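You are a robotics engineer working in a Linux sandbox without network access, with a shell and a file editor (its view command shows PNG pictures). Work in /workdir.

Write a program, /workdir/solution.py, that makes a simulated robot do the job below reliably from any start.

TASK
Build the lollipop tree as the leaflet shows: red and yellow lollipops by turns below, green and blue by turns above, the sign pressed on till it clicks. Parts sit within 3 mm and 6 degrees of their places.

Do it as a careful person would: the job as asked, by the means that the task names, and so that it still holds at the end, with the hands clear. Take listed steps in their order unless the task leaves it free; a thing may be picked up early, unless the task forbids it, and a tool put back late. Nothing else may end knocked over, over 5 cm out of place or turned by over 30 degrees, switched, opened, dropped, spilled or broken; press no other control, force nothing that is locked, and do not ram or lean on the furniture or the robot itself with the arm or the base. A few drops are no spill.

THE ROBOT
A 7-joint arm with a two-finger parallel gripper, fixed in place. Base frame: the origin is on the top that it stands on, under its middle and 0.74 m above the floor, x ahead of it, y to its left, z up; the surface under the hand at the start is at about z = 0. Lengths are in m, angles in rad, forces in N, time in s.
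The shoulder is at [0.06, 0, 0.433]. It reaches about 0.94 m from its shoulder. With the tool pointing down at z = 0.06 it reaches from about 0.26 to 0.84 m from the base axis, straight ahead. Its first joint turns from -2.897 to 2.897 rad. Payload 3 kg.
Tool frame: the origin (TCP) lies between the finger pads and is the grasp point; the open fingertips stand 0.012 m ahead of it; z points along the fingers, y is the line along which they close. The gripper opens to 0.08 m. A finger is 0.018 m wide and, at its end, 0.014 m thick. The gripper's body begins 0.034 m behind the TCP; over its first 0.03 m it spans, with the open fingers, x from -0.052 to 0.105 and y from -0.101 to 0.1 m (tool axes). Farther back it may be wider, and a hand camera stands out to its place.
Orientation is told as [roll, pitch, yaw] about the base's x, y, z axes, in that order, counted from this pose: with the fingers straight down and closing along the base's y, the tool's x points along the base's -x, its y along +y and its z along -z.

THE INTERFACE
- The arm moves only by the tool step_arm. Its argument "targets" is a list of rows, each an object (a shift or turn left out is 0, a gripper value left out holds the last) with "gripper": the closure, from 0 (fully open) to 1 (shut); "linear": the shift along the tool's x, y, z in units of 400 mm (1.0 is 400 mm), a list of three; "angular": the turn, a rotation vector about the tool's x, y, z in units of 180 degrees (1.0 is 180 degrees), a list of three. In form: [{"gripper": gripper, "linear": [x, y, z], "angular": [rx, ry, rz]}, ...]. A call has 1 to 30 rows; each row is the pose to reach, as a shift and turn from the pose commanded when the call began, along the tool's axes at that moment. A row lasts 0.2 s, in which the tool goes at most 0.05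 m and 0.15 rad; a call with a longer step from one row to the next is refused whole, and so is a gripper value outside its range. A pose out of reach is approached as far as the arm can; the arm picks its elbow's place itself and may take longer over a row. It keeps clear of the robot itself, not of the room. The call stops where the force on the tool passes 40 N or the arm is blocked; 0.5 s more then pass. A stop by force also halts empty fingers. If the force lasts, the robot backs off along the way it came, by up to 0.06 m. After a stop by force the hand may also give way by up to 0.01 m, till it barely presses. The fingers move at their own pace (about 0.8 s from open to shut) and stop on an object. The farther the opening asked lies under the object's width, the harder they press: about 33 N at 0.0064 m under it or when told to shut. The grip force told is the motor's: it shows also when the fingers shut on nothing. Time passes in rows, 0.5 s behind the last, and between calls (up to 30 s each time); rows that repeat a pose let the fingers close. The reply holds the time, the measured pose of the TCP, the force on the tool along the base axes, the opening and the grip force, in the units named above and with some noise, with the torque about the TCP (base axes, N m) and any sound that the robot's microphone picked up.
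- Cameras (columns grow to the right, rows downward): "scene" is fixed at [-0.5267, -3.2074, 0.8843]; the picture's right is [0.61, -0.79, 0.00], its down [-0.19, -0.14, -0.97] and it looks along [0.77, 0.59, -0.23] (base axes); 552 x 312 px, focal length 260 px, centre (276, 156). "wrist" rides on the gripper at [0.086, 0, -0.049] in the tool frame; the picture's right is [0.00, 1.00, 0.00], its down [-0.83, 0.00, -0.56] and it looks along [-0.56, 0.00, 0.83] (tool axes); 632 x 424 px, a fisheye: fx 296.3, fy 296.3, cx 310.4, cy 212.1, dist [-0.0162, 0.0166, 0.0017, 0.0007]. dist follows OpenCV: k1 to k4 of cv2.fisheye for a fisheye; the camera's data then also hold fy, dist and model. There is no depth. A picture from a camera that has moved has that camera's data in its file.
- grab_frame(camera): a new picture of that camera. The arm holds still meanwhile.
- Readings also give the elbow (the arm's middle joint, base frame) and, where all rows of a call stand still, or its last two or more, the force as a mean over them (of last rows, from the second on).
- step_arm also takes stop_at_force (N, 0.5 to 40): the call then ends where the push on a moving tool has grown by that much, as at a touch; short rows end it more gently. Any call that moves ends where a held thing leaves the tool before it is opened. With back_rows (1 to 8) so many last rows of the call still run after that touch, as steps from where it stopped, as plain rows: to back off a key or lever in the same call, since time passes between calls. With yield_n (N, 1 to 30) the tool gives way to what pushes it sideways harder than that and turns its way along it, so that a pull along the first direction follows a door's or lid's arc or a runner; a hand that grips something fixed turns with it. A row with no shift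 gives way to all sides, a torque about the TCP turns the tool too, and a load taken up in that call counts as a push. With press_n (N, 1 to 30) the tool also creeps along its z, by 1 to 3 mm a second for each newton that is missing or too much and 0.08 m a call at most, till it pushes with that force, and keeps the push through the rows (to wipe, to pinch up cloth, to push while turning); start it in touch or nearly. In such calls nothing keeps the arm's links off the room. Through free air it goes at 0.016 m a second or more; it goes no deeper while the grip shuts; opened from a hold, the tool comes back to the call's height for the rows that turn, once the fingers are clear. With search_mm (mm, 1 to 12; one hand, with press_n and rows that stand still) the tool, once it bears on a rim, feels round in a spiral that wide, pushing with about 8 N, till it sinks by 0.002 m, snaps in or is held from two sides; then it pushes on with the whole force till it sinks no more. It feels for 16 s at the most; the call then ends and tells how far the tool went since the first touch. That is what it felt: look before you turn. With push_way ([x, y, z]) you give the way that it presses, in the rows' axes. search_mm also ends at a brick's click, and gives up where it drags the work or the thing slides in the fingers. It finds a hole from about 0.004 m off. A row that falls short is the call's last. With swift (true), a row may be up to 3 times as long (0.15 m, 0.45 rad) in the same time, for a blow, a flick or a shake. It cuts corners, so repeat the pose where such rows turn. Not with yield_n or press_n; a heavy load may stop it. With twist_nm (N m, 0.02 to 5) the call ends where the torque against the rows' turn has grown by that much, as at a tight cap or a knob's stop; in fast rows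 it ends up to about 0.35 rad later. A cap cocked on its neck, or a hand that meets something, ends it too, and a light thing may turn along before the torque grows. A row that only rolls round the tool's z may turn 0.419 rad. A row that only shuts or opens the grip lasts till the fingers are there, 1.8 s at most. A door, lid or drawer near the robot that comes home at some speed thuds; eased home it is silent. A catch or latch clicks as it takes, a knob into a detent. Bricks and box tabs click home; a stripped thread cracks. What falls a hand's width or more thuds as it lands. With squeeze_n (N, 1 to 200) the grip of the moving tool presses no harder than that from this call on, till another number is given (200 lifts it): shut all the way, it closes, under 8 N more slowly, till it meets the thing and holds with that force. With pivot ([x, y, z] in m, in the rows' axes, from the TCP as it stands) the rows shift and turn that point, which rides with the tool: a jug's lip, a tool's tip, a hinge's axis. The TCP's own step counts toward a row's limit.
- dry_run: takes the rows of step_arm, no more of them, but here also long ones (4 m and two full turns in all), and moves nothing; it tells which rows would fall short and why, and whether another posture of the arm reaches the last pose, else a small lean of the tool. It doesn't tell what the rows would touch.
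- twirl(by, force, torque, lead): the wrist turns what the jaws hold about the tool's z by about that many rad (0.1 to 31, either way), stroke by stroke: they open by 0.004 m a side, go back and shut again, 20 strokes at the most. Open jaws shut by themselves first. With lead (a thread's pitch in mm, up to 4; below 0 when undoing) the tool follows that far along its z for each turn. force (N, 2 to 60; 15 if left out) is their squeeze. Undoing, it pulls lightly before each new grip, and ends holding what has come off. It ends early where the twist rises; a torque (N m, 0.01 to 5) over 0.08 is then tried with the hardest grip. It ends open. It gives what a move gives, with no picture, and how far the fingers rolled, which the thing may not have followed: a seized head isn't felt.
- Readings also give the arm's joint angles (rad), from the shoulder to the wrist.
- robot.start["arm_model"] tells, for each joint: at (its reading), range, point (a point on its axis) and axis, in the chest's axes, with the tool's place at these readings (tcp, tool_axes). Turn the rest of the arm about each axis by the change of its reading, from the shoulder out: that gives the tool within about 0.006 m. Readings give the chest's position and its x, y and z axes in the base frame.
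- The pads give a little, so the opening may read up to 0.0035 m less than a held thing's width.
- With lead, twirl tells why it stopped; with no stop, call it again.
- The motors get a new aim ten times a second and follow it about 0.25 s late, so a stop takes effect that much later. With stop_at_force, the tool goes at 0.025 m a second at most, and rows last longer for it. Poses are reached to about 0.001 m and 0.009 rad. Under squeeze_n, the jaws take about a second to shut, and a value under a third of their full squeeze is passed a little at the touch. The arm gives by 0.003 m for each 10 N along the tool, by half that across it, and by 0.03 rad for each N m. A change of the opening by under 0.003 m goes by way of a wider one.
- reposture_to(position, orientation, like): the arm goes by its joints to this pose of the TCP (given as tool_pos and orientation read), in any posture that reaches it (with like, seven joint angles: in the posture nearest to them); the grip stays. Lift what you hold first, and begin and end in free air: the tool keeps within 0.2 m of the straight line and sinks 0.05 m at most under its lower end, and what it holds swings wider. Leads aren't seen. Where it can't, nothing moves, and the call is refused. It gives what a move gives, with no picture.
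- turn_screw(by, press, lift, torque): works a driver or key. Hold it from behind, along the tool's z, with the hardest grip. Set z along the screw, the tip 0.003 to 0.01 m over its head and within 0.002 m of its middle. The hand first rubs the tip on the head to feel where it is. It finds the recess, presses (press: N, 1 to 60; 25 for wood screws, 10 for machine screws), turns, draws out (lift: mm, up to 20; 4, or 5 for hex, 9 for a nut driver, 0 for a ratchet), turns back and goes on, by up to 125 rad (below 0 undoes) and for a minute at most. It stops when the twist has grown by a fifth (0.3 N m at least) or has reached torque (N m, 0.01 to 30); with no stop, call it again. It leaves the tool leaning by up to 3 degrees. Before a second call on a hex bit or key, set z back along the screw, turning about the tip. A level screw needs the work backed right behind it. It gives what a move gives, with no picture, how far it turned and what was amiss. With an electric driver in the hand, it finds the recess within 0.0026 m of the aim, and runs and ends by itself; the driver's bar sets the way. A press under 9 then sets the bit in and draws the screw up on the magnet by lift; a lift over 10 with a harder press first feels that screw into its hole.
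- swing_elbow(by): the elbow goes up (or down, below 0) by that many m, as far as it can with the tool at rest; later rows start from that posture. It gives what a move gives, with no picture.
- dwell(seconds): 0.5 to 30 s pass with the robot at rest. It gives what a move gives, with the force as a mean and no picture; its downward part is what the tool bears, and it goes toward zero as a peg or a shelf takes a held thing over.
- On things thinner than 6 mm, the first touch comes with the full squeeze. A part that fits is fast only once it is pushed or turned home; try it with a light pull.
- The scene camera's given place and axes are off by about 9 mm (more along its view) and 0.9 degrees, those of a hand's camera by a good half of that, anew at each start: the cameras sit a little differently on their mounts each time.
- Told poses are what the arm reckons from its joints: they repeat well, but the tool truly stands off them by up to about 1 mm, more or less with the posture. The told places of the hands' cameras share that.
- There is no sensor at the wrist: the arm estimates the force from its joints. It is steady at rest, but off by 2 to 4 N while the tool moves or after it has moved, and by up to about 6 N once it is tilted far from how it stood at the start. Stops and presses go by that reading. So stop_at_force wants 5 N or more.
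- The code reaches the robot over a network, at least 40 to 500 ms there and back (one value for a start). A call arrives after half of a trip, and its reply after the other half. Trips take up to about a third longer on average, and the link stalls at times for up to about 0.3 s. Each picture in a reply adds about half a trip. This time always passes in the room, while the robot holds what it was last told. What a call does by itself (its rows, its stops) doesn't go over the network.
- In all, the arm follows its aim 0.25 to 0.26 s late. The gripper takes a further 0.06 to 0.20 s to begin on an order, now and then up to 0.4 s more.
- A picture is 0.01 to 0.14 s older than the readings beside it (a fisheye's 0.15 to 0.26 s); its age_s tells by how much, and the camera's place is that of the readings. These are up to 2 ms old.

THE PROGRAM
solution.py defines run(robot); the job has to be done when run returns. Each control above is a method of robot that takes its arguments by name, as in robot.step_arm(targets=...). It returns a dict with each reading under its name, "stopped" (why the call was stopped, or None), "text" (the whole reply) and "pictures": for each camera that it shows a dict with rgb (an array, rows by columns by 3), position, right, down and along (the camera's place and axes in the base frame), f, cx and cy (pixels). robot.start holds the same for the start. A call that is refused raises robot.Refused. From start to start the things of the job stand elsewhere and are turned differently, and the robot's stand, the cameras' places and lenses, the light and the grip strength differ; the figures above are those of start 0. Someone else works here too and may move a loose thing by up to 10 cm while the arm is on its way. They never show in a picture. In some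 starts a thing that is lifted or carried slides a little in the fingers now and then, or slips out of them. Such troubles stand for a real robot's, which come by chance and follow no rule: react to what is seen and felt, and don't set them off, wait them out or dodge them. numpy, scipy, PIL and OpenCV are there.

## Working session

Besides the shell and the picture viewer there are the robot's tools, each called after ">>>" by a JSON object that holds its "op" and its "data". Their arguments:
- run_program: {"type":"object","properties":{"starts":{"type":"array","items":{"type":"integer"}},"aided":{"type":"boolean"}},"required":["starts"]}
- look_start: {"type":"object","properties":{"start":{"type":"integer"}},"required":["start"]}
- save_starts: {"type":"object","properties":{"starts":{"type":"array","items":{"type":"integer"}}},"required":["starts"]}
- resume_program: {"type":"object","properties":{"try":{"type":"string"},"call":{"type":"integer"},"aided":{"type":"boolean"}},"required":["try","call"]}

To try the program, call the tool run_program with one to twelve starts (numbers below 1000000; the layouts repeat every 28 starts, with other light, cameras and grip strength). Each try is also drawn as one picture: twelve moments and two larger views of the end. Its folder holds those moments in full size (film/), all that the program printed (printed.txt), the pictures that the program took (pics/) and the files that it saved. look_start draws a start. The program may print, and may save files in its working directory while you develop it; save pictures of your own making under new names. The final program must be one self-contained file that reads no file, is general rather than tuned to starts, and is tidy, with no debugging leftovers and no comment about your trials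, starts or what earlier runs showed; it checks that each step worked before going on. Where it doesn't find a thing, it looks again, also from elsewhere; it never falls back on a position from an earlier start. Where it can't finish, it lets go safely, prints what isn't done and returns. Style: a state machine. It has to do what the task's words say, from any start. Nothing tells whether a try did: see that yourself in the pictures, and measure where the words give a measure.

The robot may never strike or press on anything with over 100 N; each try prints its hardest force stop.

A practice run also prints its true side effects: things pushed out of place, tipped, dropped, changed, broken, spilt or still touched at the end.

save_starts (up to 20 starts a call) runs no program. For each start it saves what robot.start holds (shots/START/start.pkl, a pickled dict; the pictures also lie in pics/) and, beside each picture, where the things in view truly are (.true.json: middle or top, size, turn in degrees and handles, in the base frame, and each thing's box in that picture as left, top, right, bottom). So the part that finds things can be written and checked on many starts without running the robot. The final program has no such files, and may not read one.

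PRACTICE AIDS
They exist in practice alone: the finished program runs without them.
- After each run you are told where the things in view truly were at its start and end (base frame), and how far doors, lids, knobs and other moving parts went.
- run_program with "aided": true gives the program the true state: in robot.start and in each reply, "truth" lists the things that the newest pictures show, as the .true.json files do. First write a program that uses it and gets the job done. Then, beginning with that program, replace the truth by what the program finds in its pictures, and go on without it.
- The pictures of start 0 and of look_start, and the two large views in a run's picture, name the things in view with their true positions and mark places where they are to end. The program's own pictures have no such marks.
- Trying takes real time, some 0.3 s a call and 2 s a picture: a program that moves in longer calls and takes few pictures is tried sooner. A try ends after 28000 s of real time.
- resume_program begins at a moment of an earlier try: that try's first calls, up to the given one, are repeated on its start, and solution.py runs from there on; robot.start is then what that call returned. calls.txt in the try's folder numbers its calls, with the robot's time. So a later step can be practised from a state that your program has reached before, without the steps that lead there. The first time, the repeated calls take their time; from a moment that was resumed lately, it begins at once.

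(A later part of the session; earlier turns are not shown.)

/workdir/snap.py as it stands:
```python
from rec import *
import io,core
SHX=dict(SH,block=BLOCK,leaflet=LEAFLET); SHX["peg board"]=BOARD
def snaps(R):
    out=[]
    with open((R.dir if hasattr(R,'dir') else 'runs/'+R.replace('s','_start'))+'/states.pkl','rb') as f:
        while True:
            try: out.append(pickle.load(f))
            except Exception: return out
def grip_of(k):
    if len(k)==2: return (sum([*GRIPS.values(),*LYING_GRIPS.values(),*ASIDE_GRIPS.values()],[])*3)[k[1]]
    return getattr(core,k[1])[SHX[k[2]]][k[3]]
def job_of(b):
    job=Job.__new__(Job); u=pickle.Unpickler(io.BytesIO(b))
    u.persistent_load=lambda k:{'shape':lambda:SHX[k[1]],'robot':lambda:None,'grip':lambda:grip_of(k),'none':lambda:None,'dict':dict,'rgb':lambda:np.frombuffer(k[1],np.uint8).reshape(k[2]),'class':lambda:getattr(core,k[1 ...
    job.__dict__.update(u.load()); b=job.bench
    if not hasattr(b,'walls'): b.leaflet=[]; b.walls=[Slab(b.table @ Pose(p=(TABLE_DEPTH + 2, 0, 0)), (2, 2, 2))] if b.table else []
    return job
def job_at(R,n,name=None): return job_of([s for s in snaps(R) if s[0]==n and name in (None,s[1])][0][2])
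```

>>> {"op": "run_program", "data": {"starts": [173,174,180,181,185,194,175,177,184,190,191,169]}}

```text
start 173: the program ran to its end; ended at 1345 s after 720 calls; force stops 0; side effects: none; picture: runs/033_start173/film.png
truly, at the start (base frame, m): tree foot middle [0.555, -0.125, 0.093], turned 125.0 degrees; large lollipop middle [0.719, -0.41, 0.055], turned 148.0 degrees; large lollipop middle [0.33, -0.109, 0.055], turned 167.0 degrees; large lollipop middle [0.652, -0.427, 0.055], turned -132.0 degrees; large lollipop middle [0.319, -0.176, 0.055], turned -113.0 degrees; large lollipop middle [0.262, -0.099, 0.055], turned -73.0 degrees; large lollipop middle [0.637, -0.36, 0.055], turned -12.0 degrees; large lollipop middle [0.359, -0.146, 0.055], turned 7.0 degrees; large lollipop middle [0.692, -0.453, 0.055], turned 68.0 degrees; large tier middle [0.755, -0.258, 0.017], turned 121.0 degrees; large lollipop middle [0.302, -0.069, 0.055], turned 127.0 degrees; large lollipop middle [0.678, -0.386, 0.055], turned -172.0 degrees; large lollipop middle [0.611, -0.402, 0.055], turned -132.0 degrees; large lollipop middle [0.291, -0.138, 0.055], turned -113.0 degrees; small tier middle [0.388, 0.029, 0.017], turned 106.0 degrees; spacer tube middle [0.32, 0.14, 0.034], turned 147.0 degrees
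truly, at the end (base frame, m): tree foot middle [0.555, -0.125, 0.093], turned 125.0 degrees; large lollipop middle [0.628, -0.109, 0.094], turned -126.0 degrees; large lollipop middle [0.618, -0.165, 0.094], turned -63.0 degrees; large lollipop middle [0.539, -0.051, 0.094], turned 69.0 degrees; large lollipop middle [0.596, -0.061, 0.094], turned -178.0 degrees; large lollipop middle [0.571, -0.198, 0.094], turned 129.0 degrees; large lollipop middle [0.491, -0.084, 0.094], turned -128.0 degrees; large lollipop middle [0.482, -0.141, 0.094], turned 22.0 degrees; large lollipop middle [0.515, -0.188, 0.094], turned 24.0 degrees; large tier middle [0.555, -0.125, 0.057], turned 57.0 degrees; large lollipop middle [0.569, -0.178, 0.172], turned 57.0 degrees; large lollipop middle [0.503, -0.139, 0.172], turned 102.0 degrees; large lollipop middle [0.542, -0.073, 0.172], turned 111.0 degrees; large lollipop middle [0.608, -0.112, 0.172], turned -78.0 degrees; small tier middle [0.556, -0.125, 0.135], turned 104.0 degrees; swirl sign middle [0.555, -0.125, 0.208], turned 103.0 degrees
The green lollipop was not lifted.
The green lollipop has slipped out of the fingers.
The green lollipop is not where it was.
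The green lollipop is not seen in its place.
The tree is built.
calls 720 clock 1344.5 real 2239 MB 346

start 174: the program ran to its end; ended at 1408 s after 767 calls; force stops 0; side effects: none; picture: runs/033_start174/film.png
truly, at the start (base frame, m): tree foot middle [0.342, 0.433, 0.093], turned 50.0 degrees; large lollipop middle [0.539, 0.635, 0.055], turned 89.0 degrees; large lollipop middle [0.471, 0.631, 0.055], turned 169.0 degrees; large lollipop middle [0.534, 0.704, 0.055], turned -151.0 degrees; large lollipop middle [0.509, 0.598, 0.055], turned -71.0 degrees; large tier middle [0.221, 0.179, 0.017], turned 44.0 degrees; large lollipop middle [0.572, 0.671, 0.055], turned 49.0 degrees; large lollipop middle [0.503, 0.667, 0.055], turned 169.0 degrees; small tier middle [0.536, 0.449, 0.017], turned 51.0 degrees; spacer tube middle [0.602, 0.546, 0.034], turned 21.0 degrees; swirl sign middle [0.667, 0.571, 0.051], turned 81.0 degrees; lollipop block middle [0.043, 0.32, 0.015], turned 63.0 degrees
truly, at the end (base frame, m): tree foot middle [0.342, 0.433, 0.093], turned 50.0 degrees; large lollipop middle [0.305, 0.499, 0.094], turned -88.0 degrees; large lollipop middle [0.269, 0.454, 0.094], turned -113.0 degrees; large lollipop middle [0.376, 0.367, 0.094], turned 144.0 degrees; large lollipop middle [0.32, 0.361, 0.094], turned 1.0 degrees; large lollipop middle [0.407, 0.469, 0.094], turned -34.0 degrees; large lollipop middle [0.363, 0.505, 0.094], turned -44.0 degrees; large lollipop middle [0.274, 0.398, 0.094], turned -57.0 degrees; large lollipop middle [0.413, 0.412, 0.094], turned -141.0 degrees; large tier middle [0.341, 0.433, 0.057], turned 73.0 degrees; large lollipop middle [0.389, 0.459, 0.172], turned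 -149.0 degrees; large lollipop middle [0.315, 0.48, 0.172], turned 97.0 degrees; large lollipop middle [0.294, 0.407, 0.172], turned 121.0 degrees; large lollipop middle [0.368, 0.385, 0.172], turned -169.0 degrees; small tier middle [0.342, 0.433, 0.135], turned -61.0 degrees; swirl sign middle [0.342, 0.433, 0.208], turned -150.0 degrees
The small tier was not lifted.
The small tier has slipped out of the fingers.
The way to the tree was cut short.
The yellow lollipop has slipped out of the fingers.
The blue lollipop has slid in the fingers.
The tree is built.
calls 767 clock 1407.7 real 2246 MB 332

start 180: the program ran to its end; ended at 1360 s after 627 calls; force stops 0; side effects: none; picture: runs/033_start180/film.png
truly, at the start (base frame, m): tree foot middle [0.454, 0.063, 0.093], turned 8.0 degrees; large lollipop middle [0.676, 0.13, 0.055], turned 33.0 degrees; large lollipop middle [0.635, 0.184, 0.055], turned 113.0 degrees; large lollipop middle [0.73, 0.173, 0.055], turned 153.0 degrees; large lollipop middle [0.629, 0.135, 0.055], turned -127.0 degrees; large tier middle [0.258, 0.059, 0.017], turned 20.0 degrees; large lollipop middle [0.724, 0.124, 0.055], turned -7.0 degrees; large lollipop middle [0.243, 0.26, 0.055], turned 59.0 degrees; large lollipop middle [0.683, 0.179, 0.055], turned 113.0 degrees; small tier middle [0.661, -0.026, 0.017], turned 15.0 degrees; spacer tube middle [0.824, 0.11, 0.034], turned -24.0 degrees; swirl sign middle [0.888, 0.082, 0.051], turned 36.0 degrees; leaflet middle [0.568, 0.408, 0.133], turned 1.0 degrees; lollipop block middle [0.68, 0.154, 0.015], turned -7.0 degrees; lollipop block middle [0.189, 0.254, 0.015], turned -21.0 degrees
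truly, at the end (base frame, m): tree foot middle [0.454, 0.063, 0.093], turned 8.0 degrees; large lollipop middle [0.519, 0.102, 0.094], turned -105.0 degrees; large lollipop middle [0.436, -0.01, 0.094], turned 149.0 degrees; large lollipop middle [0.493, -0.002, 0.094], turned -33.0 degrees; large lollipop middle [0.381, 0.081, 0.094], turned -72.0 degrees; large lollipop middle [0.389, 0.025, 0.094], turned -123.0 degrees; large lollipop middle [0.527, 0.045, 0.094], turned 133.0 degrees; large lollipop middle [0.415, 0.127, 0.094], turned -154.0 degrees; large lollipop middle [0.473, 0.136, 0.094], turned 74.0 degrees; large tier middle [0.454, 0.063, 0.057], turned -149.0 degrees; large lollipop middle [0.425, 0.109, 0.172], turned 16.0 degrees; large lollipop middle [0.406, 0.035, 0.172], turned -87.0 degrees; large lollipop middle [0.481, 0.016, 0.172], turned -40.0 degrees; large lollipop middle [0.5, 0.09, 0.172], turned 4.0 degrees; small tier middle [0.453, 0.062, 0.135], turned 31.0 degrees; swirl sign middle [0.454, 0.063, 0.208], turned 121.0 degrees
The stick did not meet the bottom of its socket.
The tree is built.
calls 627 clock 1360.2 real 2180 MB 334

start 181: the program ran to its end; ended at 1467 s after 758 calls; force stops 0; side effects: none; picture: runs/033_start181/film.png
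truly, at the start (base frame, m): tree foot middle [0.458, 0.119, 0.093], turned 10.0 degrees; large lollipop middle [0.204, 0.148, 0.055], turned -15.0 degrees; large lollipop middle [0.744, 0.239, 0.055], turned 23.0 degrees; large lollipop middle [0.263, 0.184, 0.055], turned 65.0 degrees; large lollipop middle [0.714, 0.3, 0.055], turned 103.0 degrees; large lollipop middle [0.805, 0.271, 0.055], turned 143.0 degrees; large lollipop middle [0.296, 0.123, 0.055], turned -175.0 degrees; large lollipop middle [0.699, 0.252, 0.055], turned -137.0 degrees; large tier middle [0.286, -0.005, 0.017], turned 2.0 degrees; large lollipop middle [0.791, 0.223, 0.055], turned -17.0 degrees; large lollipop middle [0.249, 0.137, 0.055], turned 25.0 degrees; large lollipop middle [0.309, 0.172, 0.055], turned 65.0 degrees; large lollipop middle [0.76, 0.285, 0.055], turned 103.0 degrees; small tier middle [0.659, 0.094, 0.017], turned 0.0 degrees; spacer tube middle [0.787, 0.093, 0.034], turned -16.0 degrees
truly, at the end (base frame, m): tree foot middle [0.457, 0.119, 0.093], turned 10.0 degrees; large lollipop middle [0.519, 0.162, 0.094], turned 61.0 degrees; large lollipop middle [0.444, 0.045, 0.094], turned -27.0 degrees; large lollipop middle [0.5, 0.057, 0.094], turned -18.0 degrees; large lollipop middle [0.383, 0.132, 0.094], turned -128.0 degrees; large lollipop middle [0.414, 0.18, 0.094], turned -76.0 degrees; large lollipop middle [0.531, 0.105, 0.094], turned -18.0 degrees; large lollipop middle [0.395, 0.076, 0.094], turned 132.0 degrees; large lollipop middle [0.47, 0.193, 0.094], turned -117.0 degrees; large tier middle [0.457, 0.119, 0.057], turned 80.0 degrees; large lollipop middle [0.424, 0.161, 0.172], turned 171.0 degrees; large lollipop middle [0.5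, 0.151, 0.172], turned 20.0 degrees; large lollipop middle [0.49, 0.076, 0.172], turned 168.0 degrees; large lollipop middle [0.414, 0.086, 0.172], turned -32.0 degrees; small tier middle [0.457, 0.119, 0.135], turned 37.0 degrees; swirl sign middle [0.457, 0.119, 0.208], turned 127.0 degrees
The large tier has slid in the fingers.
The small tier is not where it was.
The yellow lollipop has slid in the fingers.
The red lollipop was not lifted.
The red lollipop has slipped out of the fingers.
The grip on the red lollipop missed.
The stick did not meet the bottom of its socket.
The tree is built.
calls 758 clock 1467.0 real 2417 MB 346

start 185: the program ran to its end; ended at 1328 s after 638 calls; force stops 0; side effects: none; picture: runs/033_start185/film.png
truly, at the start (base frame, m): tree foot middle [0.571, -0.138, 0.093], turned 146.0 degrees; large lollipop middle [0.695, -0.435, 0.055], turned 158.0 degrees; large lollipop middle [0.347, -0.035, 0.055], turned 151.0 degrees; large lollipop middle [0.632, -0.464, 0.055], turned -122.0 degrees; large lollipop middle [0.319, -0.096, 0.055], turned -129.0 degrees; large lollipop middle [0.284, -0.007, 0.055], turned -89.0 degrees; large lollipop middle [0.606, -0.399, 0.055], turned -2.0 degrees; large lollipop middle [0.365, -0.078, 0.055], turned -9.0 degrees; large lollipop middle [0.676, -0.482, 0.055], turned 78.0 degrees; large tier middle [0.737, -0.248, 0.017], turned 142.0 degrees; large lollipop middle [0.331, 0.011, 0.055], turned 111.0 degrees; large lollipop middle [0.651, -0.418, 0.055], turned -162.0 degrees; large lollipop middle [0.587, -0.445, 0.055], turned -122.0 degrees; large lollipop middle [0.301, -0.051, 0.055], turned -129.0 degrees; small tier middle [0.463, 0.074,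 0.017], turned 135.0 degrees; spacer tube middle [0.337, 0.135, 0.034], turned 121.0 degrees
truly, at the end (base frame, m): tree foot middle [0.571, -0.138, 0.093], turned 146.0 degrees; large lollipop middle [0.497, -0.15, 0.094], turned 50.0 degrees; large lollipop middle [0.615, -0.076, 0.094], turned -157.0 degrees; large lollipop middle [0.559, -0.063, 0.094], turned -176.0 degrees; large lollipop middle [0.632, -0.181, 0.094], turned -142.0 degrees; large lollipop middle [0.645, -0.125, 0.094], turned -158.0 degrees; large lollipop middle [0.527, -0.198, 0.094], turned -64.0 degrees; large lollipop middle [0.584, -0.212, 0.094], turned 71.0 degrees; large lollipop middle [0.51, -0.094, 0.094], turned -98.0 degrees; large tier middle [0.571, -0.138, 0.057], turned -126.0 degrees; large lollipop middle [0.578, -0.191, 0.172], turned 28.0 degrees; large lollipop middle [0.516, -0.146, 0.172], turned 163.0 degrees; large lollipop middle [0.563, -0.084, 0.172], turned 157.0 degrees; large lollipop middle [0.624, -0.13, 0.172], turned -118.0 degrees; small tier middle [0.57, -0.138, 0.135], turned 8.0 degrees; swirl sign middle [0.571, -0.138, 0.208], turned 98.0 degrees
The small tier is not where it was.
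The stick did not meet the bottom of its socket.
The stick did not meet the bottom of its socket.
The stick did not meet the bottom of its socket.
The tree is built.
calls 638 clock 1327.5 real 2029 MB 302

start 194: the program ran to its end; ended at 1292 s after 638 calls; force stops 0; side effects: lt low pop7 on the floor; picture: runs/033_start194/film.png
truly, at the start (base frame, m): tree foot middle [0.519, 0.083, 0.093], turned -26.0 degrees; large lollipop middle [0.287, 0.13, 0.055], turned 23.0 degrees; large lollipop middle [0.769, 0.142, 0.055], turned 17.0 degrees; large lollipop middle [0.312, 0.195, 0.055], turned 103.0 degrees; large lollipop middle [0.744, 0.205, 0.055], turned 97.0 degrees; large lollipop middle [0.375, 0.168, 0.055], turned -137.0 degrees; large lollipop middle [0.725, 0.159, 0.055], turned -143.0 degrees; large lollipop middle [0.268, 0.177, 0.055], turned -57.0 degrees; large tier middle [0.284, -0.012, 0.017], turned -12.0 degrees; large lollipop middle [0.814, 0.122, 0.055], turned -23.0 degrees; large lollipop middle [0.33, 0.15, 0.055], turned 63.0 degrees; large lollipop middle [0.356, 0.214, 0.055], turned 103.0 degrees; small tier middle [0.7, 0.0, 0.017], turned 22.0 degrees; spacer tube middle [0.816, 0.027, 0.034], turned 6.0 degrees; swirl sign middle [0.886, 0.034, 0.051], turned 66.0 degrees; lollipop block middle [0.321, 0.172, 0.015], turned 23.0 degrees
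truly, at the end (base frame, m): tree foot middle [0.519, 0.083, 0.093], turned -26.0 degrees; large lollipop middle [0.538, 0.156, 0.094], turned 55.0 degrees; large lollipop middle [0.481, 0.148, 0.094], turned 131.0 degrees; large lollipop middle [0.498, 0.011, 0.094], turned 101.0 degrees; large lollipop middle [0.454, 0.046, 0.094], turned -5.0 degrees; large lollipop middle [0.446, 0.103, 0.094], turned 13.0 degrees; large lollipop middle [0.584, 0.121, 0.094], turned 77.0 degrees; large lollipop middle [0.556, 0.018, 0.094], turned -175.0 degrees; large tier middle [0.519, 0.083, 0.057], turned 120.0 degrees; large lollipop middle [0.814, 0.122, 0.055], turned -23.0 degrees; large lollipop middle [0.33, 0.15, 0.055], turned 63.0 degrees; large lollipop middle [0.356, 0.214, 0.055], turned 103.0 degrees; large lollipop middle [0.789, 0.187, 0.055], turned 97.0 degrees; small tier middle [0.519, 0.083, 0.135], turned -15.0 degrees; swirl sign middle [0.519, 0.083, 0.208], turned 165.0 degrees; lollipop block middle [0.321, 0.173, 0.015], turned 23.0 degrees
The way to the tree was cut short.
The red lollipop has slipped out of the fingers.
The yellow lollipop has slid in the fingers.
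What is needed next is not to be seen or not to be reached.
What is needed next is not to be seen or not to be reached.
What is needed next is not to be seen or not to be reached.
Not on the tree: 1 x red lollipop, 2 x green lollipop, 2 x blue lollipop
calls 638 clock 1291.8 real 2393 MB 395

start 175: the program ran to its end; ended at 2219 s after 999 calls; force stops 0; side effects: none; picture: runs/033_start175/film.png
truly, at the start (base frame, m): tree foot middle [0.49, 0.089, 0.093], turned -3.0 degrees; large lollipop middle [0.176, 0.25, 0.055], turned -28.0 degrees; large lollipop middle [0.753, 0.125, 0.055], turned 6.0 degrees; large lollipop middle [0.242, 0.272, 0.055], turned 52.0 degrees; large lollipop middle [0.74, 0.192, 0.055], turned 86.0 degrees; large lollipop middle [0.82, 0.139, 0.055], turned 126.0 degrees; large lollipop middle [0.261, 0.206, 0.055], turned 172.0 degrees; large lollipop middle [0.713, 0.15, 0.055], turned -154.0 degrees; large lollipop middle [0.2, 0.295, 0.055], turned -108.0 degrees; large tier middle [0.272, 0.021, 0.017], turned -30.0 degrees; large lollipop middle [0.793, 0.097, 0.055], turned -34.0 degrees; large lollipop middle [0.219, 0.229, 0.055], turned 12.0 degrees; large lollipop middle [0.285, 0.25, 0.055], turned 52.0 degrees; large lollipop middle [0.78, 0.165, 0.055], turned 86.0 degrees; small tier middle [0.63, -0.004, 0.017], turned 1.0 degrees; swirl sign middle [0.814, -0.024, 0.051], turned 57.0 degrees
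truly, at the end (base frame, m): tree foot middle [0.49, 0.089, 0.093], turned -3.0 degrees; large lollipop middle [0.532, 0.027, 0.094], turned 83.0 degrees; large lollipop middle [0.475, 0.015, 0.094], turned -113.0 degrees; large lollipop middle [0.446, 0.151, 0.094], turned -3.0 degrees; large lollipop middle [0.415, 0.103, 0.094], turned 15.0 degrees; large lollipop middle [0.551, 0.132, 0.094], turned -97.0 degrees; large lollipop middle [0.563, 0.075, 0.094], turned 126.0 degrees; large lollipop middle [0.427, 0.046, 0.094], turned -50.0 degrees; large lollipop middle [0.502, 0.163, 0.094], turned 128.0 degrees; large tier middle [0.489, 0.089, 0.057], turned 80.0 degrees; large lollipop middle [0.456, 0.132, 0.172], turned 14.0 degrees; large lollipop middle [0.532, 0.122, 0.172], turned -20.0 degrees; large lollipop middle [0.522, 0.046, 0.172], turned -53.0 degrees; large lollipop middle [0.446, 0.055, 0.172], turned -97.0 degrees; small tier middle [0.489, 0.089, 0.135], turned -52.0 degrees; swirl sign middle [0.49, 0.089, 0.208], turned 125.0 degrees
The small tier is not where it was.
The red lollipop was not lifted.
The red lollipop has slipped out of the fingers.
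The red lollipop is not where it was.
The grip on the red lollipop missed.
The grip on the red lollipop missed.
What is needed next is not to be seen or not to be reached.
The tree is built.
calls 999 clock 2218.8 real 3087 MB 428

start 177: the program ran to its end; ended at 1217 s after 675 calls; force stops 0; side effects: none; picture: runs/033_start177/film.png
truly, at the start (base frame, m): tree foot middle [0.474, 0.133, 0.093], turned -9.0 degrees; large lollipop middle [0.22, 0.242, 0.055], turned -38.0 degrees; large lollipop middle [0.756, 0.212, 0.055], turned 12.0 degrees; large lollipop middle [0.289, 0.252, 0.055], turned 42.0 degrees; large lollipop middle [0.737, 0.277, 0.055], turned 92.0 degrees; large lollipop middle [0.822, 0.232, 0.055], turned 132.0 degrees; large lollipop middle [0.295, 0.183, 0.055], turned 162.0 degrees; large lollipop middle [0.713, 0.233, 0.055], turned -148.0 degrees; large lollipop middle [0.251, 0.281, 0.055], turned -118.0 degrees; large tier middle [0.286, 0.053, 0.017], turned 4.0 degrees; large lollipop middle [0.798, 0.188, 0.055], turned -28.0 degrees; large lollipop middle [0.258, 0.214, 0.055], turned 2.0 degrees; large lollipop middle [0.326, 0.222, 0.055], turned 42.0 degrees; large lollipop middle [0.779, 0.255, 0.055], turned 92.0 degrees; small tier middle [0.665, -0.003, 0.017], turned 23.0 degrees; swirl sign middle [0.886, 0.013, 0.051], turned 44.0 degrees
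truly, at the end (base frame, m): tree foot middle [0.474, 0.133, 0.093], turned -9.0 degrees; large lollipop middle [0.532, 0.18, 0.094], turned 61.0 degrees; large lollipop middle [0.465, 0.059, 0.094], turned 146.0 degrees; large lollipop middle [0.52, 0.075, 0.094], turned -18.0 degrees; large lollipop middle [0.399, 0.142, 0.094], turned 28.0 degrees; large lollipop middle [0.426, 0.192, 0.094], turned -85.0 degrees; large lollipop middle [0.548, 0.126, 0.094], turned 144.0 degrees; large lollipop middle [0.414, 0.087, 0.094], turned 135.0 degrees; large lollipop middle [0.482, 0.208, 0.094], turned 71.0 degrees; large tier middle [0.473, 0.133, 0.057], turned -6.0 degrees; large lollipop middle [0.439, 0.176, 0.172], turned -179.0 degrees; large lollipop middle [0.516, 0.168, 0.172], turned -19.0 degrees; large lollipop middle [0.508, 0.092, 0.172], turned 173.0 degrees; large lollipop middle [0.431, 0.1, 0.172], turned -109.0 degrees; small tier middle [0.473, 0.134, 0.135], turned -51.0 degrees; swirl sign middle [0.474, 0.133, 0.208], turned 129.0 degrees
The small tier was not lifted.
The small tier has slipped out of the fingers.
The stick did not meet the bottom of its socket.
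The way to the tree was cut short.
The yellow lollipop has slipped out of the fingers.
The stick did not meet the bottom of its socket.
The tree is built.
calls 675 clock 1216.8 real 2184 MB 352

start 184: the program ran to its end; ended at 1398 s after 760 calls; force stops 0; side effects: none; picture: runs/033_start184/film.png
truly, at the start (base frame, m): tree foot middle [0.535, -0.143, 0.093], turned 108.0 degrees; large lollipop middle [0.644, -0.531, 0.055], turned 100.0 degrees; large lollipop middle [0.339, -0.055, 0.055], turned 149.0 degrees; large lollipop middle [0.586, -0.493, 0.055], turned -180.0 degrees; large lollipop middle [0.308, -0.115, 0.055], turned -131.0 degrees; large lollipop middle [0.277, -0.024, 0.055], turned -91.0 degrees; large lollipop middle [0.626, -0.436, 0.055], turned -60.0 degrees; large lollipop middle [0.356, -0.099, 0.055], turned -11.0 degrees; large lollipop middle [0.595, -0.54, 0.055], turned 20.0 degrees; large tier middle [0.714, -0.324, 0.017], turned 139.0 degrees; large lollipop middle [0.325, -0.008, 0.055], turned 109.0 degrees; large lollipop middle [0.634, -0.484, 0.055], turned 140.0 degrees; large lollipop middle [0.577, -0.445, 0.055], turned -180.0 degrees; large lollipop middle [0.293, -0.07, 0.055], turned -131.0 degrees; small tier middle [0.481, 0.055, 0.017], turned 114.0 degrees; spacer tube middle [0.325, 0.115, 0.034], turned 136.0 degrees
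truly, at the end (base frame, m): tree foot middle [0.535, -0.143, 0.093], turned 108.0 degrees; large lollipop middle [0.474, -0.099, 0.094], turned -56.0 degrees; large lollipop middle [0.546, -0.218, 0.094], turned 86.0 degrees; large lollipop middle [0.49, -0.205, 0.094], turned -8.0 degrees; large lollipop middle [0.609, -0.131, 0.094], turned -88.0 degrees; large lollipop middle [0.578, -0.082, 0.094], turned -75.0 degrees; large lollipop middle [0.522, -0.069, 0.094], turned 4.0 degrees; large lollipop middle [0.595, -0.188, 0.094], turned 112.0 degrees; large lollipop middle [0.46, -0.155, 0.094], turned 144.0 degrees; large tier middle [0.534, -0.143, 0.057], turned -36.0 degrees; large lollipop middle [0.577, -0.178, 0.172], turned 69.0 degrees; large lollipop middle [0.501, -0.186, 0.172], turned -45.0 degrees; large lollipop middle [0.493, -0.109, 0.172], turned 175.0 degrees; large lollipop middle [0.569, -0.102, 0.172], turned -55.0 degrees; small tier middle [0.535, -0.144, 0.135], turned 141.0 degrees; swirl sign middle [0.535, -0.143, 0.208], turned 142.0 degrees
The large tier is not where it was.
The yellow lollipop is not where it was.
The green lollipop has slid in the fingers.
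The part has left the fingers.
The green lollipop has slipped out of the fingers.
The stick did not meet the bottom of its socket.
The tree is built.
calls 760 clock 1397.5 real 2359 MB 326

start 190: the program ran to its end; ended at 1178 s after 571 calls; force stops 0; side effects: none; picture: runs/033_start190/film.png
truly, at the start (base frame, m): tree foot middle [0.492, 0.07, 0.093], turned 15.0 degrees; large lollipop middle [0.211, 0.158, 0.055], turned 3.0 degrees; large lollipop middle [0.257, 0.211, 0.055], turned 83.0 degrees; large lollipop middle [0.786, 0.148, 0.055], turned 91.0 degrees; large lollipop middle [0.87, 0.102, 0.055], turned 131.0 degrees; large lollipop middle [0.307, 0.163, 0.055], turned -157.0 degrees; large lollipop middle [0.762, 0.104, 0.055], turned -149.0 degrees; large lollipop middle [0.209, 0.208, 0.055], turned -77.0 degrees; large tier middle [0.292, -0.03, 0.017], turned 25.0 degrees; large lollipop middle [0.258, 0.161, 0.055], turned 43.0 degrees; large lollipop middle [0.305, 0.213, 0.055], turned 83.0 degrees; large lollipop middle [0.828, 0.125, 0.055], turned 91.0 degrees; small tier middle [0.678, -0.068, 0.017], turned -31.0 degrees; spacer tube middle [0.84, -0.033, 0.034], turned -9.0 degrees; leaflet middle [0.622, 0.344, 0.133], turned 10.0 degrees; lollipop block middle [0.258, 0.186, 0.015], turned 3.0 degrees
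truly, at the end (base frame, m): tree foot middle [0.492, 0.07, 0.093], turned 15.0 degrees; large lollipop middle [0.529, 0.005, 0.094], turned 164.0 degrees; large lollipop middle [0.419, 0.09, 0.094], turned -141.0 degrees; large lollipop middle [0.557, 0.108, 0.094], turned 76.0 degrees; large lollipop middle [0.471, -0.002, 0.094], turned -34.0 degrees; large lollipop middle [0.454, 0.136, 0.094], turned -83.0 degrees; large lollipop middle [0.512, 0.143, 0.094], turned 167.0 degrees; large lollipop middle [0.426, 0.034, 0.094], turned 125.0 degrees; large lollipop middle [0.564, 0.05, 0.094], turned -140.0 degrees; large tier middle [0.492, 0.07, 0.057], turned 30.0 degrees; large lollipop middle [0.465, 0.117, 0.172], turned -27.0 degrees; large lollipop middle [0.538, 0.098, 0.172], turned 24.0 degrees; large lollipop middle [0.52, 0.024, 0.172], turned 14.0 degrees; large lollipop middle [0.445, 0.043, 0.172], turned 93.0 degrees; small tier middle [0.492, 0.071, 0.135], turned -149.0 degrees; swirl sign middle [0.492, 0.07, 0.208], turned 121.0 degrees
The tree is built.
calls 571 clock 1177.5 real 1991 MB 325

start 191: the program ran to its end; ended at 1106 s after 583 calls; force stops 0; side effects: none; picture: runs/033_start191/film.png
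truly, at the start (base frame, m): tree foot middle [0.527, -0.152, 0.093], turned 149.0 degrees; large lollipop middle [0.626, -0.461, 0.055], turned 98.0 degrees; large lollipop middle [0.319, -0.083, 0.055], turned 156.0 degrees; large lollipop middle [0.57, -0.42, 0.055], turned 178.0 degrees; large lollipop middle [0.296, -0.147, 0.055], turned -124.0 degrees; large lollipop middle [0.253, -0.06, 0.055], turned -84.0 degrees; large lollipop middle [0.614, -0.366, 0.055], turned -62.0 degrees; large lollipop middle [0.34, -0.125, 0.055], turned -4.0 degrees; large lollipop middle [0.577, -0.468, 0.055], turned 18.0 degrees; large tier middle [0.713, -0.264, 0.017], turned 119.0 degrees; large lollipop middle [0.298, -0.038, 0.055], turned 116.0 degrees; large lollipop middle [0.619, -0.414, 0.055], turned 138.0 degrees; large lollipop middle [0.564, -0.373, 0.055], turned 178.0 degrees; large lollipop middle [0.274, -0.104, 0.055], turned -124.0 degrees; small tier middle [0.453, 0.015, 0.017], turned 123.0 degrees; spacer tube middle [0.377, 0.1, 0.034], turned 123.0 degrees
truly, at the end (base frame, m): tree foot middle [0.527, -0.152, 0.093], turned 149.0 degrees; large lollipop middle [0.452, -0.161, 0.094], turned 137.0 degrees; large lollipop middle [0.572, -0.093, 0.094], turned 18.0 degrees; large lollipop middle [0.517, -0.078, 0.094], turned -131.0 degrees; large lollipop middle [0.586, -0.198, 0.094], turned -138.0 degrees; large lollipop middle [0.601, -0.143, 0.094], turned -154.0 degrees; large lollipop middle [0.48, -0.212, 0.094], turned -59.0 degrees; large lollipop middle [0.536, -0.227, 0.094], turned 107.0 degrees; large lollipop middle [0.467, -0.107, 0.094], turned 45.0 degrees; large tier middle [0.526, -0.152, 0.057], turned 7.0 degrees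; large lollipop middle [0.581, -0.147, 0.172], turned 93.0 degrees; large lollipop middle [0.522, -0.097, 0.172], turned -34.0 degrees; large lollipop middle [0.472, -0.156, 0.172], turned 45.0 degrees; large lollipop middle [0.531, -0.205, 0.172], turned -167.0 degrees; small tier middle [0.526, -0.152, 0.135], turned -85.0 degrees; swirl sign middle [0.527, -0.152, 0.208], turned -173.0 degrees
The stick did not meet the bottom of its socket.
The stick did not meet the bottom of its socket.
The tree is built.
calls 583 clock 1105.9 real 1878 MB 312

start 169: the program ran to its end; ended at 1110 s after 582 calls; force stops 0; side effects: none; picture: runs/033_start169/film.png
truly, at the start (base frame, m): tree foot middle [0.532, -0.177, 0.093], turned 130.0 degrees; large lollipop middle [0.545, -0.438, 0.055], turned 105.0 degrees; large lollipop middle [0.395, -0.069, 0.055], turned -179.0 degrees; large lollipop middle [0.484, -0.404, 0.055], turned -175.0 degrees; large lollipop middle [0.4, -0.137, 0.055], turned -99.0 degrees; large lollipop middle [0.326, -0.076, 0.055], turned -59.0 degrees; large lollipop middle [0.521, -0.345, 0.055], turned -55.0 degrees; large lollipop middle [0.432, -0.098, 0.055], turned 21.0 degrees; large lollipop middle [0.496, -0.451, 0.055], turned 25.0 degrees; large tier middle [0.736, -0.228, 0.017], turned 126.0 degrees; large lollipop middle [0.358, -0.037, 0.055], turned 141.0 degrees; large lollipop middle [0.532, -0.393, 0.055], turned 145.0 degrees; large lollipop middle [0.472, -0.358, 0.055], turned -175.0 degrees; large lollipop middle [0.363, -0.107, 0.055], turned -99.0 degrees; small tier middle [0.511, 0.023, 0.017], turned 141.0 degrees; spacer tube middle [0.334, 0.109, 0.034], turned 137.0 degrees
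truly, at the end (base frame, m): tree foot middle [0.532, -0.177, 0.093], turned 130.0 degrees; large lollipop middle [0.457, -0.185, 0.094], turned 136.0 degrees; large lollipop middle [0.579, -0.118, 0.094], turned 83.0 degrees; large lollipop middle [0.524, -0.102, 0.094], turned -134.0 degrees; large lollipop middle [0.59, -0.224, 0.094], turned 33.0 degrees; large lollipop middle [0.54, -0.252, 0.094], turned 46.0 degrees; large lollipop middle [0.484, -0.235, 0.094], turned -68.0 degrees; large lollipop middle [0.607, -0.169, 0.094], turned 68.0 degrees; large lollipop middle [0.473, -0.13, 0.094], turned 116.0 degrees; large tier middle [0.532, -0.177, 0.057], turned 51.0 degrees; large lollipop middle [0.538, -0.231, 0.172], turned 58.0 degrees; large lollipop middle [0.479, -0.182, 0.172], turned 100.0 degrees; large lollipop middle [0.527, -0.123, 0.172], turned 69.0 degrees; large lollipop middle [0.587, -0.173, 0.172], turned 66.0 degrees; small tier middle [0.533, -0.177, 0.135], turned 5.0 degrees; swirl sign middle [0.532, -0.177, 0.208], turned 95.0 degrees
The red lollipop is not where it was.
The tree is built.
calls 582 clock 1109.7 real 1716 MB 326
```

```bash
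cd /workdir; python3 t_drops.py 033; grep -n -v "fit@\|has_moved\|along_streak" runs/033_start194/log.txt | grep -B22 -A22 "cut short" | cut -c1-250
```

```text
033s173 425 grasp green  step [61, -40, 12] [61, -40, 21] -> ([79, -25, 2], 'moved', 22, 'reach', 76, 'depth', 9)
033s174 105 grasp small  step [54, 45, 6] [54, 45, 15] -> ([54, 46, 0], 'moved', 0, 'reach', 65, 'depth', 10)
033s174 270 carry yellow repo [52, 61, 27] [37, 56, 28] -> ([24, 49, 2], 'moved', 15, 'reach', 52, 'depth', 34)
033s175 236 grasp red lo step [82, 14, 12] [82, 14, 21] -> False
033s177 100 grasp small  step [66, 0, 6] [66, 0, 11] -> ([66, 0, 1], 'moved', 0, 'reach', 60, 'depth', 11)
033s177 328 carry yellow repo [64, 10, 33] [51, 4, 34] -> ([65, 11, 2], 'moved', 15, 'reach', 59, 'depth', 22)
033s181 430 grasp red lo step [20, 15, 11] [23, 17, 19] -> ([20, 24, 2], 'moved', 7, 'reach', 27, 'depth', 35)
033s184 527 gauge green  repo [47, -29, 19] [52, -34, 19] -> ([51, -43, 2], 'moved', 9, 'reach', 62, 'depth', 41)
033s194 215 carry red lo repo [72, 16, 33] [57, 15, 35] -> False
179:   travel [0.19, 0.19, 0.19, 0.19]
183:   gauged [0.2, 0.7, -0.8]
184:[182] t=291 carry yellow lollipop
185:   travel [0.19, 0.39, 0.39, 0.19]
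186:   route yellow lollipop [743.5, 207.1, 89.5] (large tier 2.0) 0.87 0.36 [ 0.09  0.05  0.02  2.81  0.43  0.27 -0.52] 8.4s
187:[185] t=300 align yellow lollipop
196:[194] t=307 plant yellow lollipop
197:   call 195 step_arm stopped: stopped in row 18: the force on the tool changed by as much  heard: None [0.6, 0.6, 2.4]
198:   push -0.0
200:   twist -1.2
201:[196] t=311 release yellow lollipop
202:[198] t=314 check yellow lollipop
204:[199] t=314 choose yellow lollipop
205:   route red lollipop [724.9, 160.5, 89.0] (large tier 1.0) ( 3.32 (-0.3 0.0) 0.0 0.0) 0.32 [ 0.25  0.61 -0.02  1.91 -0.03  0.32 -3.05] 120.6s
206:[199] t=314 approach red lollipop
207:   travel [0.19, 0.33, 0.33, 0.21]
214:[209] t=359 grasp red lollipop
215:[212] t=364 gauge red lollipop
219:   gauged [-0.3, 1.1, -0.4]
220:[213] t=364 carry red lollipop
221:   travel [0.21, 0.33, 0.33, 0.19]
222:   call 215 reposture_to stopped: the held thing left the tool; the commanded pose is now the  heard: thud, thud, thud, thud [0.8, 0.1, 0.7]
223:   SETBACK The way to the tree was cut short. | the held thing left the tool; the commanded pose is now the measured o
224:[215] t=369 recover red lollipop
225:[215] t=369 survey red lollipop
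226:   call 216 step_arm stopped:  heard: thud, thud [0.1, 1.1, 1.0]
227:[217] t=371 search red lollipop
228:   travel [0.35, 0.35, 0.41, 0.41]
229:   travel [0.41, 0.41, 0.41, 0.41]
230:   travel [0.41, 0.41, 0.41, 0.41]
231:   travel [0.41, 0.41, 0.41, 0.41]
232:   travel [0.41, 0.41, 0.33, 0.33]
233:   travel [0.33, 0.33, 0.33, 0.33]
234:   travel [0.33, 0.33, 0.33, 0.33]
235:   travel [0.33, 0.33, 0.33, 0.33]
236:[242] t=401 take_stock red lollipop
237:   loose [('blue l', [788.0, 188.5, 89.0]), ('red lo', [833.5, 170.8, 89.0]), ('yellow', [265.8, 176.8, 89.0]), ('blue l', [328.8, 149.9, 89.0]), ('yellow', [374.2, 168.4, 89.0]), ('red lo', [286.3, 130.1, 89.0]), ('yellow', [769.5, 142.9, 89.0])
238:[242] t=401 choose red lollipop
239:   route red lollipop [833.5, 170.8, 89.0] (large tier 1.0) ( 2.09 (-0.2 0.0) 0.0 0.0) 0.58 [ 0.29  1.06 -0.06  1.   -0.17  1.03 -1.75] 66.7s
240:[242] t=401 approach red lollipop
241:   travel [0.33, 0.33, 0.33, 0.21]
248:[252] t=447 grasp red lollipop
249:[255] t=452 gauge red lollipop
253:   gauged [0.9, -0.4, -0.2]
254:[256] t=452 carry red lollipop
```

```bash
cd /workdir; grep -v "fit@\|has_moved\|along_streak\|travel\|push\|twist\|gauge\|align\|release\|check\|plant\|force on the tool" runs/033_start175/log.txt | sed -n '/was not lifted/,$p' | cut -c1-230 | head -120
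```

```text
   SETBACK The red lollipop was not lifted. | 
[236] t=508 recover red lollipop
[236] t=508 survey red lollipop
[238] t=510 search red lollipop
[273] t=566 take_stock red lollipop
   loose [('blue l', [219.2, 229.1, 89.0]), ('yellow', [199.9, 294.5, 89.0]), ('yellow', [261.3, 205.6, 89.0]), ('yellow', [753.3, 123.2, 89.0]), ('red lo', [177.8, 249.0, 89.0]), ('blue l', [781.1, 166.7, 89.0]), ('red lo', [243.
[273] t=566 choose red lollipop
   route red lollipop [713.3, 149.6, 89.0] (large tier 2.0) ( 5.06 (0.0 0.0) 0.0 0.0) 0.32 [ 0.22  0.65 -0.    1.73 -0.    0.76  1.45] 63.5s
[273] t=566 approach red lollipop
[282] t=612 grasp red lollipop
[286] t=619 carry red lollipop
   REFUSED reposture_to it found no way there; nothing moved
   REFUSED reposture_to it found no way there; nothing moved
   REFUSED reposture_to it found no way there; nothing moved
   REFUSED reposture_to it found no way there; nothing moved
   route red lollipop [713.9, 148.8, 88.8] (large tier 2.0) 4.36 0.55 [ 0.28  0.05 -0.02  2.78  1.94  0.12 -2.24] 21.6s
[312] t=660 choose red lollipop
   route red lollipop [243.8, 271.5, 89.0] (large tier 0.0) ( 0.17 (-0.2 0.0) 0.0 0.0) 0.93 [ 0.96 -0.08 -0.01  2.85  0.28  0.53  0.52] 58.4s
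[312] t=660 approach red lollipop
[322] t=696 grasp red lollipop
[326] t=702 carry red lollipop
   route red lollipop [243.5, 272.5, 88.3] (large tier 0.0) 3.14 0.11 [ 0.55  0.12 -0.13  2.71 -0.54  0.3   1.76] 6.5s
[341] t=728 choose red lollipop
   route yellow lollipop [753.3, 123.2, 89.0] (large tier 3.0) ( 3.32 (-0.2 0.0) 0.0 0.0) 0.32 [ 0.18  0.68 -0.    1.75 -0.    0.52 -3.14] 19.6s
[341] t=728 approach yellow lollipop
[351] t=760 grasp yellow lollipop
[355] t=766 carry yellow lollipop
   route yellow lollipop [752.9, 122.9, 89.6] (large tier 3.0) 5.93 0.07 [-0.08  0.13  0.05  2.69  0.47  0.34 -1.72] 7.9s
[371] t=794 choose yellow lollipop
   route yellow lollipop [199.9, 294.5, 89.0] (large tier 7.0) ( 1.05 (-0.3 0.0) 0.0 0.0) 0.41 [ 1.12 -0.02 -0.    2.76  0.03  0.71  0.04] 17.4s
[371] t=794 approach yellow lollipop
[381] t=825 grasp yellow lollipop
[385] t=831 carry yellow lollipop
   route yellow lollipop [199.9, 294.9, 89.4] (large tier 7.0) 2.62 0.16 [ 0.44  0.3  -0.03  2.37  0.03  0.6   1.64] 4.5s
[400] t=855 choose yellow lollipop
   route red lollipop [177.8, 249.0, 89.0] (large tier 4.0) ( 0.0 (0.2 0.0) 0.0 0.0) 1.85 [ 1.18  0.13  0.28  2.67  2.49 -0.39 -1.07] 14.1s
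[400] t=855 approach red lollipop
[410] t=885 grasp red lollipop
[414] t=892 carry red lollipop
   REFUSED reposture_to it found no way there; nothing moved
   route red lollipop [177.1, 250.5, 89.5] (large tier 4.0) 3.14 0.03 [-0.17  0.38  0.07  2.21  0.46  0.93 -2.59] 12.8s
[432] t=922 choose red lollipop
   route yellow lollipop [261.3, 205.6, 89.0] (large tier 5.0) ( 3.49 (-0.2 0.0) 0.0 0.0) 1.34 [ 0.75  0.07  0.31  2.7   2.53 -0.26  1.29] 31.9s
[432] t=922 approach yellow lollipop
[442] t=954 grasp yellow lollipop
[446] t=960 carry yellow lollipop
   REFUSED reposture_to it found no way there; nothing moved
   REFUSED reposture_to it found no way there; nothing moved
   route yellow lollipop [261.6, 205.2, 89.2] (large tier 5.0) 5.76 0.01 [ 0.11  0.44  0.01  2.13  0.04  0.73 -2.7 ] 14.8s
[466] t=993 choose yellow lollipop
[466] t=993 survey yellow lollipop
[468] t=996 search yellow lollipop
[494] t=1039 take_stock yellow lollipop
   loose [('blue l', [219.4, 229.2, 89.0]), ('blue l', [780.9, 166.7, 89.0]), ('green ', [792.8, 96.5, 89.0]), ('green ', [286.1, 248.6, 89.0]), ('red lo', [733.7, 140.3, 89.0])] foot [489.8, 88.6, 0.0] err [-1.8, 2.2, -0.6, -2.6,
[494] t=1039 choose yellow lollipop
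   route red lollipop [733.7, 140.3, 89.0] (large tier 6.0) ( 3.32 (0.0 0.0) 0.0 0.0) 0.32 [ 0.2   0.7  -0.    1.64 -0.    0.8  -3.11] 1.6s
[494] t=1039 approach red lollipop
   SETBACK The red lollipop is not where it was. | 
[500] t=1076 recover red lollipop
[501] t=1077 survey red lollipop
[503] t=1079 search red lollipop
[537] t=1132 take_stock red lollipop
   loose [('blue l', [219.2, 229.1, 89.0]), ('blue l', [780.7, 166.8, 89.0]), ('green ', [286.4, 248.7, 89.0]), ('green ', [793.1, 97.2, 89.0]), ('red lo!', [768.7, 151.5, 46.0])] foot [489.9, 88.7, 0.0] err [-1.8, 2.2, -0.6, -2.6
[537] t=1132 choose red lollipop
   route red lollipop [768.7, 151.5, 46.0] aside ( 5.11 (1.02 0.77) 0.0 1.0) 4.25 [ 0.72  0.81 -0.27  1.72 -0.99  0.74 -1.53] 17.5s
[537] t=1132 approach red lollipop
[547] t=1184 grasp red lollipop
   SETBACK The grip on the red lollipop missed. | 
[549] t=1188 recover red lollipop
[550] t=1192 survey red lollipop
[552] t=1193 search red lollipop
[586] t=1246 take_stock red lollipop
   loose [('blue l', [219.2, 229.0, 89.0]), ('blue l', [780.8, 167.5, 89.0]), ('green ', [285.9, 248.4, 89.0]), ('green ', [792.5, 96.8, 89.0]), ('red lo!', [775.4, 147.6, 45.9])] foot [489.8, 88.7, 0.0] err [-1.8, 2.2, -0.6, -2.6
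[586] t=1246 choose red lollipop
   route red lollipop [775.4, 147.6, 45.9] aside ( 4.86 (0.6 0.62) 0.04 0.0) 4.16 [ 0.16  0.71  0.    1.81 -2.17  0.33 -1.11] 12.3s
[586] t=1246 approach red lollipop
[596] t=1292 grasp red lollipop
   SETBACK The grip on the red lollipop missed. | 
[598] t=1296 recover red lollipop
[599] t=1299 survey red lollipop
[601] t=1301 search red lollipop
[636] t=1356 take_stock red lollipop
   loose [('blue l', [219.1, 229.1, 89.0]), ('blue l', [781.0, 167.1, 89.0]), ('green ', [286.4, 248.9, 89.0]), ('green ', [792.5, 97.0, 89.0])] foot [489.9, 88.7, 0.0] err [-1.8, 2.2, -0.6, -2.6, -6.4, 7.4] stack [0, 124, -107, -
[636] t=1356 choose red lollipop
[636] t=1356 search red lollipop
[645] t=1388 take_stock red lollipop
   loose [('blue l', [219.1, 229.1, 89.0]), ('blue l', [781.0, 167.1, 89.0]), ('green ', [286.3, 249.0, 89.0]), ('green ', [792.5, 97.0, 89.0])] foot [489.9, 88.7, 0.0] err [-1.8, 2.2, -0.6, -2.6, -6.4, 7.4] stack [0, 124, -107, -
[645] t=1388 choose red lollipop
[645] t=1388 search red lollipop
[655] t=1427 take_stock red lollipop
   loose [('blue l', [219.1, 229.0, 89.0]), ('blue l', [781.0, 167.1, 89.0]), ('green ', [286.4, 249.0, 89.0]), ('green ', [792.5, 97.1, 89.0])] foot [489.9, 88.7, 0.0] err [-1.8, 2.2, -0.6, -2.6, -6.4, 7.4] stack [0, 124, -107, -
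[655] t=1427 choose red lollipop
[655] t=1427 search red lollipop
[675] t=1492 take_stock red lollipop
   loose [('blue l', [219.3, 229.0, 89.0]), ('blue l', [781.0, 167.1, 89.0]), ('green ', [792.5, 97.0, 89.0]), ('green ', [286.5, 249.0, 89.0])] foot [489.9, 88.7, 0.0] err [-1.8, 2.2, -0.6, -2.6, -6.4, 7.4] stack [0, 124, -107, -
[675] t=1492 choose red lollipop
[675] t=1492 search red lollipop
   SETBACK What is needed next is not to be seen or not to be reached. | 
[675] t=1492 recover red lollipop
[675] t=1492 survey red lollipop
[677] t=1524 search red lollipop
[702] t=1564 take_stock red lollipop
   loose [('blue l', [219.3, 229.1, 89.0]), ('blue l', [781.0, 167.0, 89.0]), ('green ', [793.3, 96.8, 89.0]), ('green ', [286.0, 248.9, 89.0]), ('red lo!', [787.4, 148.6, 46.9])] foot [489.8, 88.8, 0.0] err [-1.8, 2.2, -0.6, -2.6
[702] t=1564 choose red lollipop
   route blue lollipop [781.0, 167.0, 89.0] aside ( 1.92 (-1.0 0.0) 0.0 0.0) 0.22 [ 0.59  1.01 -0.24  1.24 -0.86  1.2  -1.01] 4.5s
[702] t=1564 approach blue lollipop
[712] t=1605 grasp blue lollipop
[715] t=1611 lay_down blue lollipop
   REFUSED reposture_to it found no way there; nothing moved
   REFUSED reposture_to it found no way there; nothing moved
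   laid [316.0, 12.0, 16.0][-0.17 -0.97  0.16] 6.88 25.3s
[727] t=1637 survey blue lollipop
[729] t=1638 search blue lollipop
[755] t=1682 take_stock blue lollipop
   loose [('blue l', [219.2, 229.1, 89.0]), ('green ', [792.8, 97.2, 89.0]), ('green ', [285.1, 248.5, 89.0]), ('blue l!', [314.8, 12.0, 16.0]), ('red lo!', [786.0, 148.4, 47.8])] foot [489.9, 88.7, 0.0] err [-1.8, 2.2, -0.6, -2.6
[755] t=1682 choose blue lollipop
   route red lollipop [786.0, 148.4, 47.8] aside ( 1.92 (-1.55 0.7) 0.0 0.0) 0.48 [ 0.37  1.11 -0.12  1.03 -0.37  1.21 -0.98] 1.7s
[755] t=1682 approach red lollipop
[765] t=1721 grasp red lollipop
[768] t=1729 lay_down red lollipop
```

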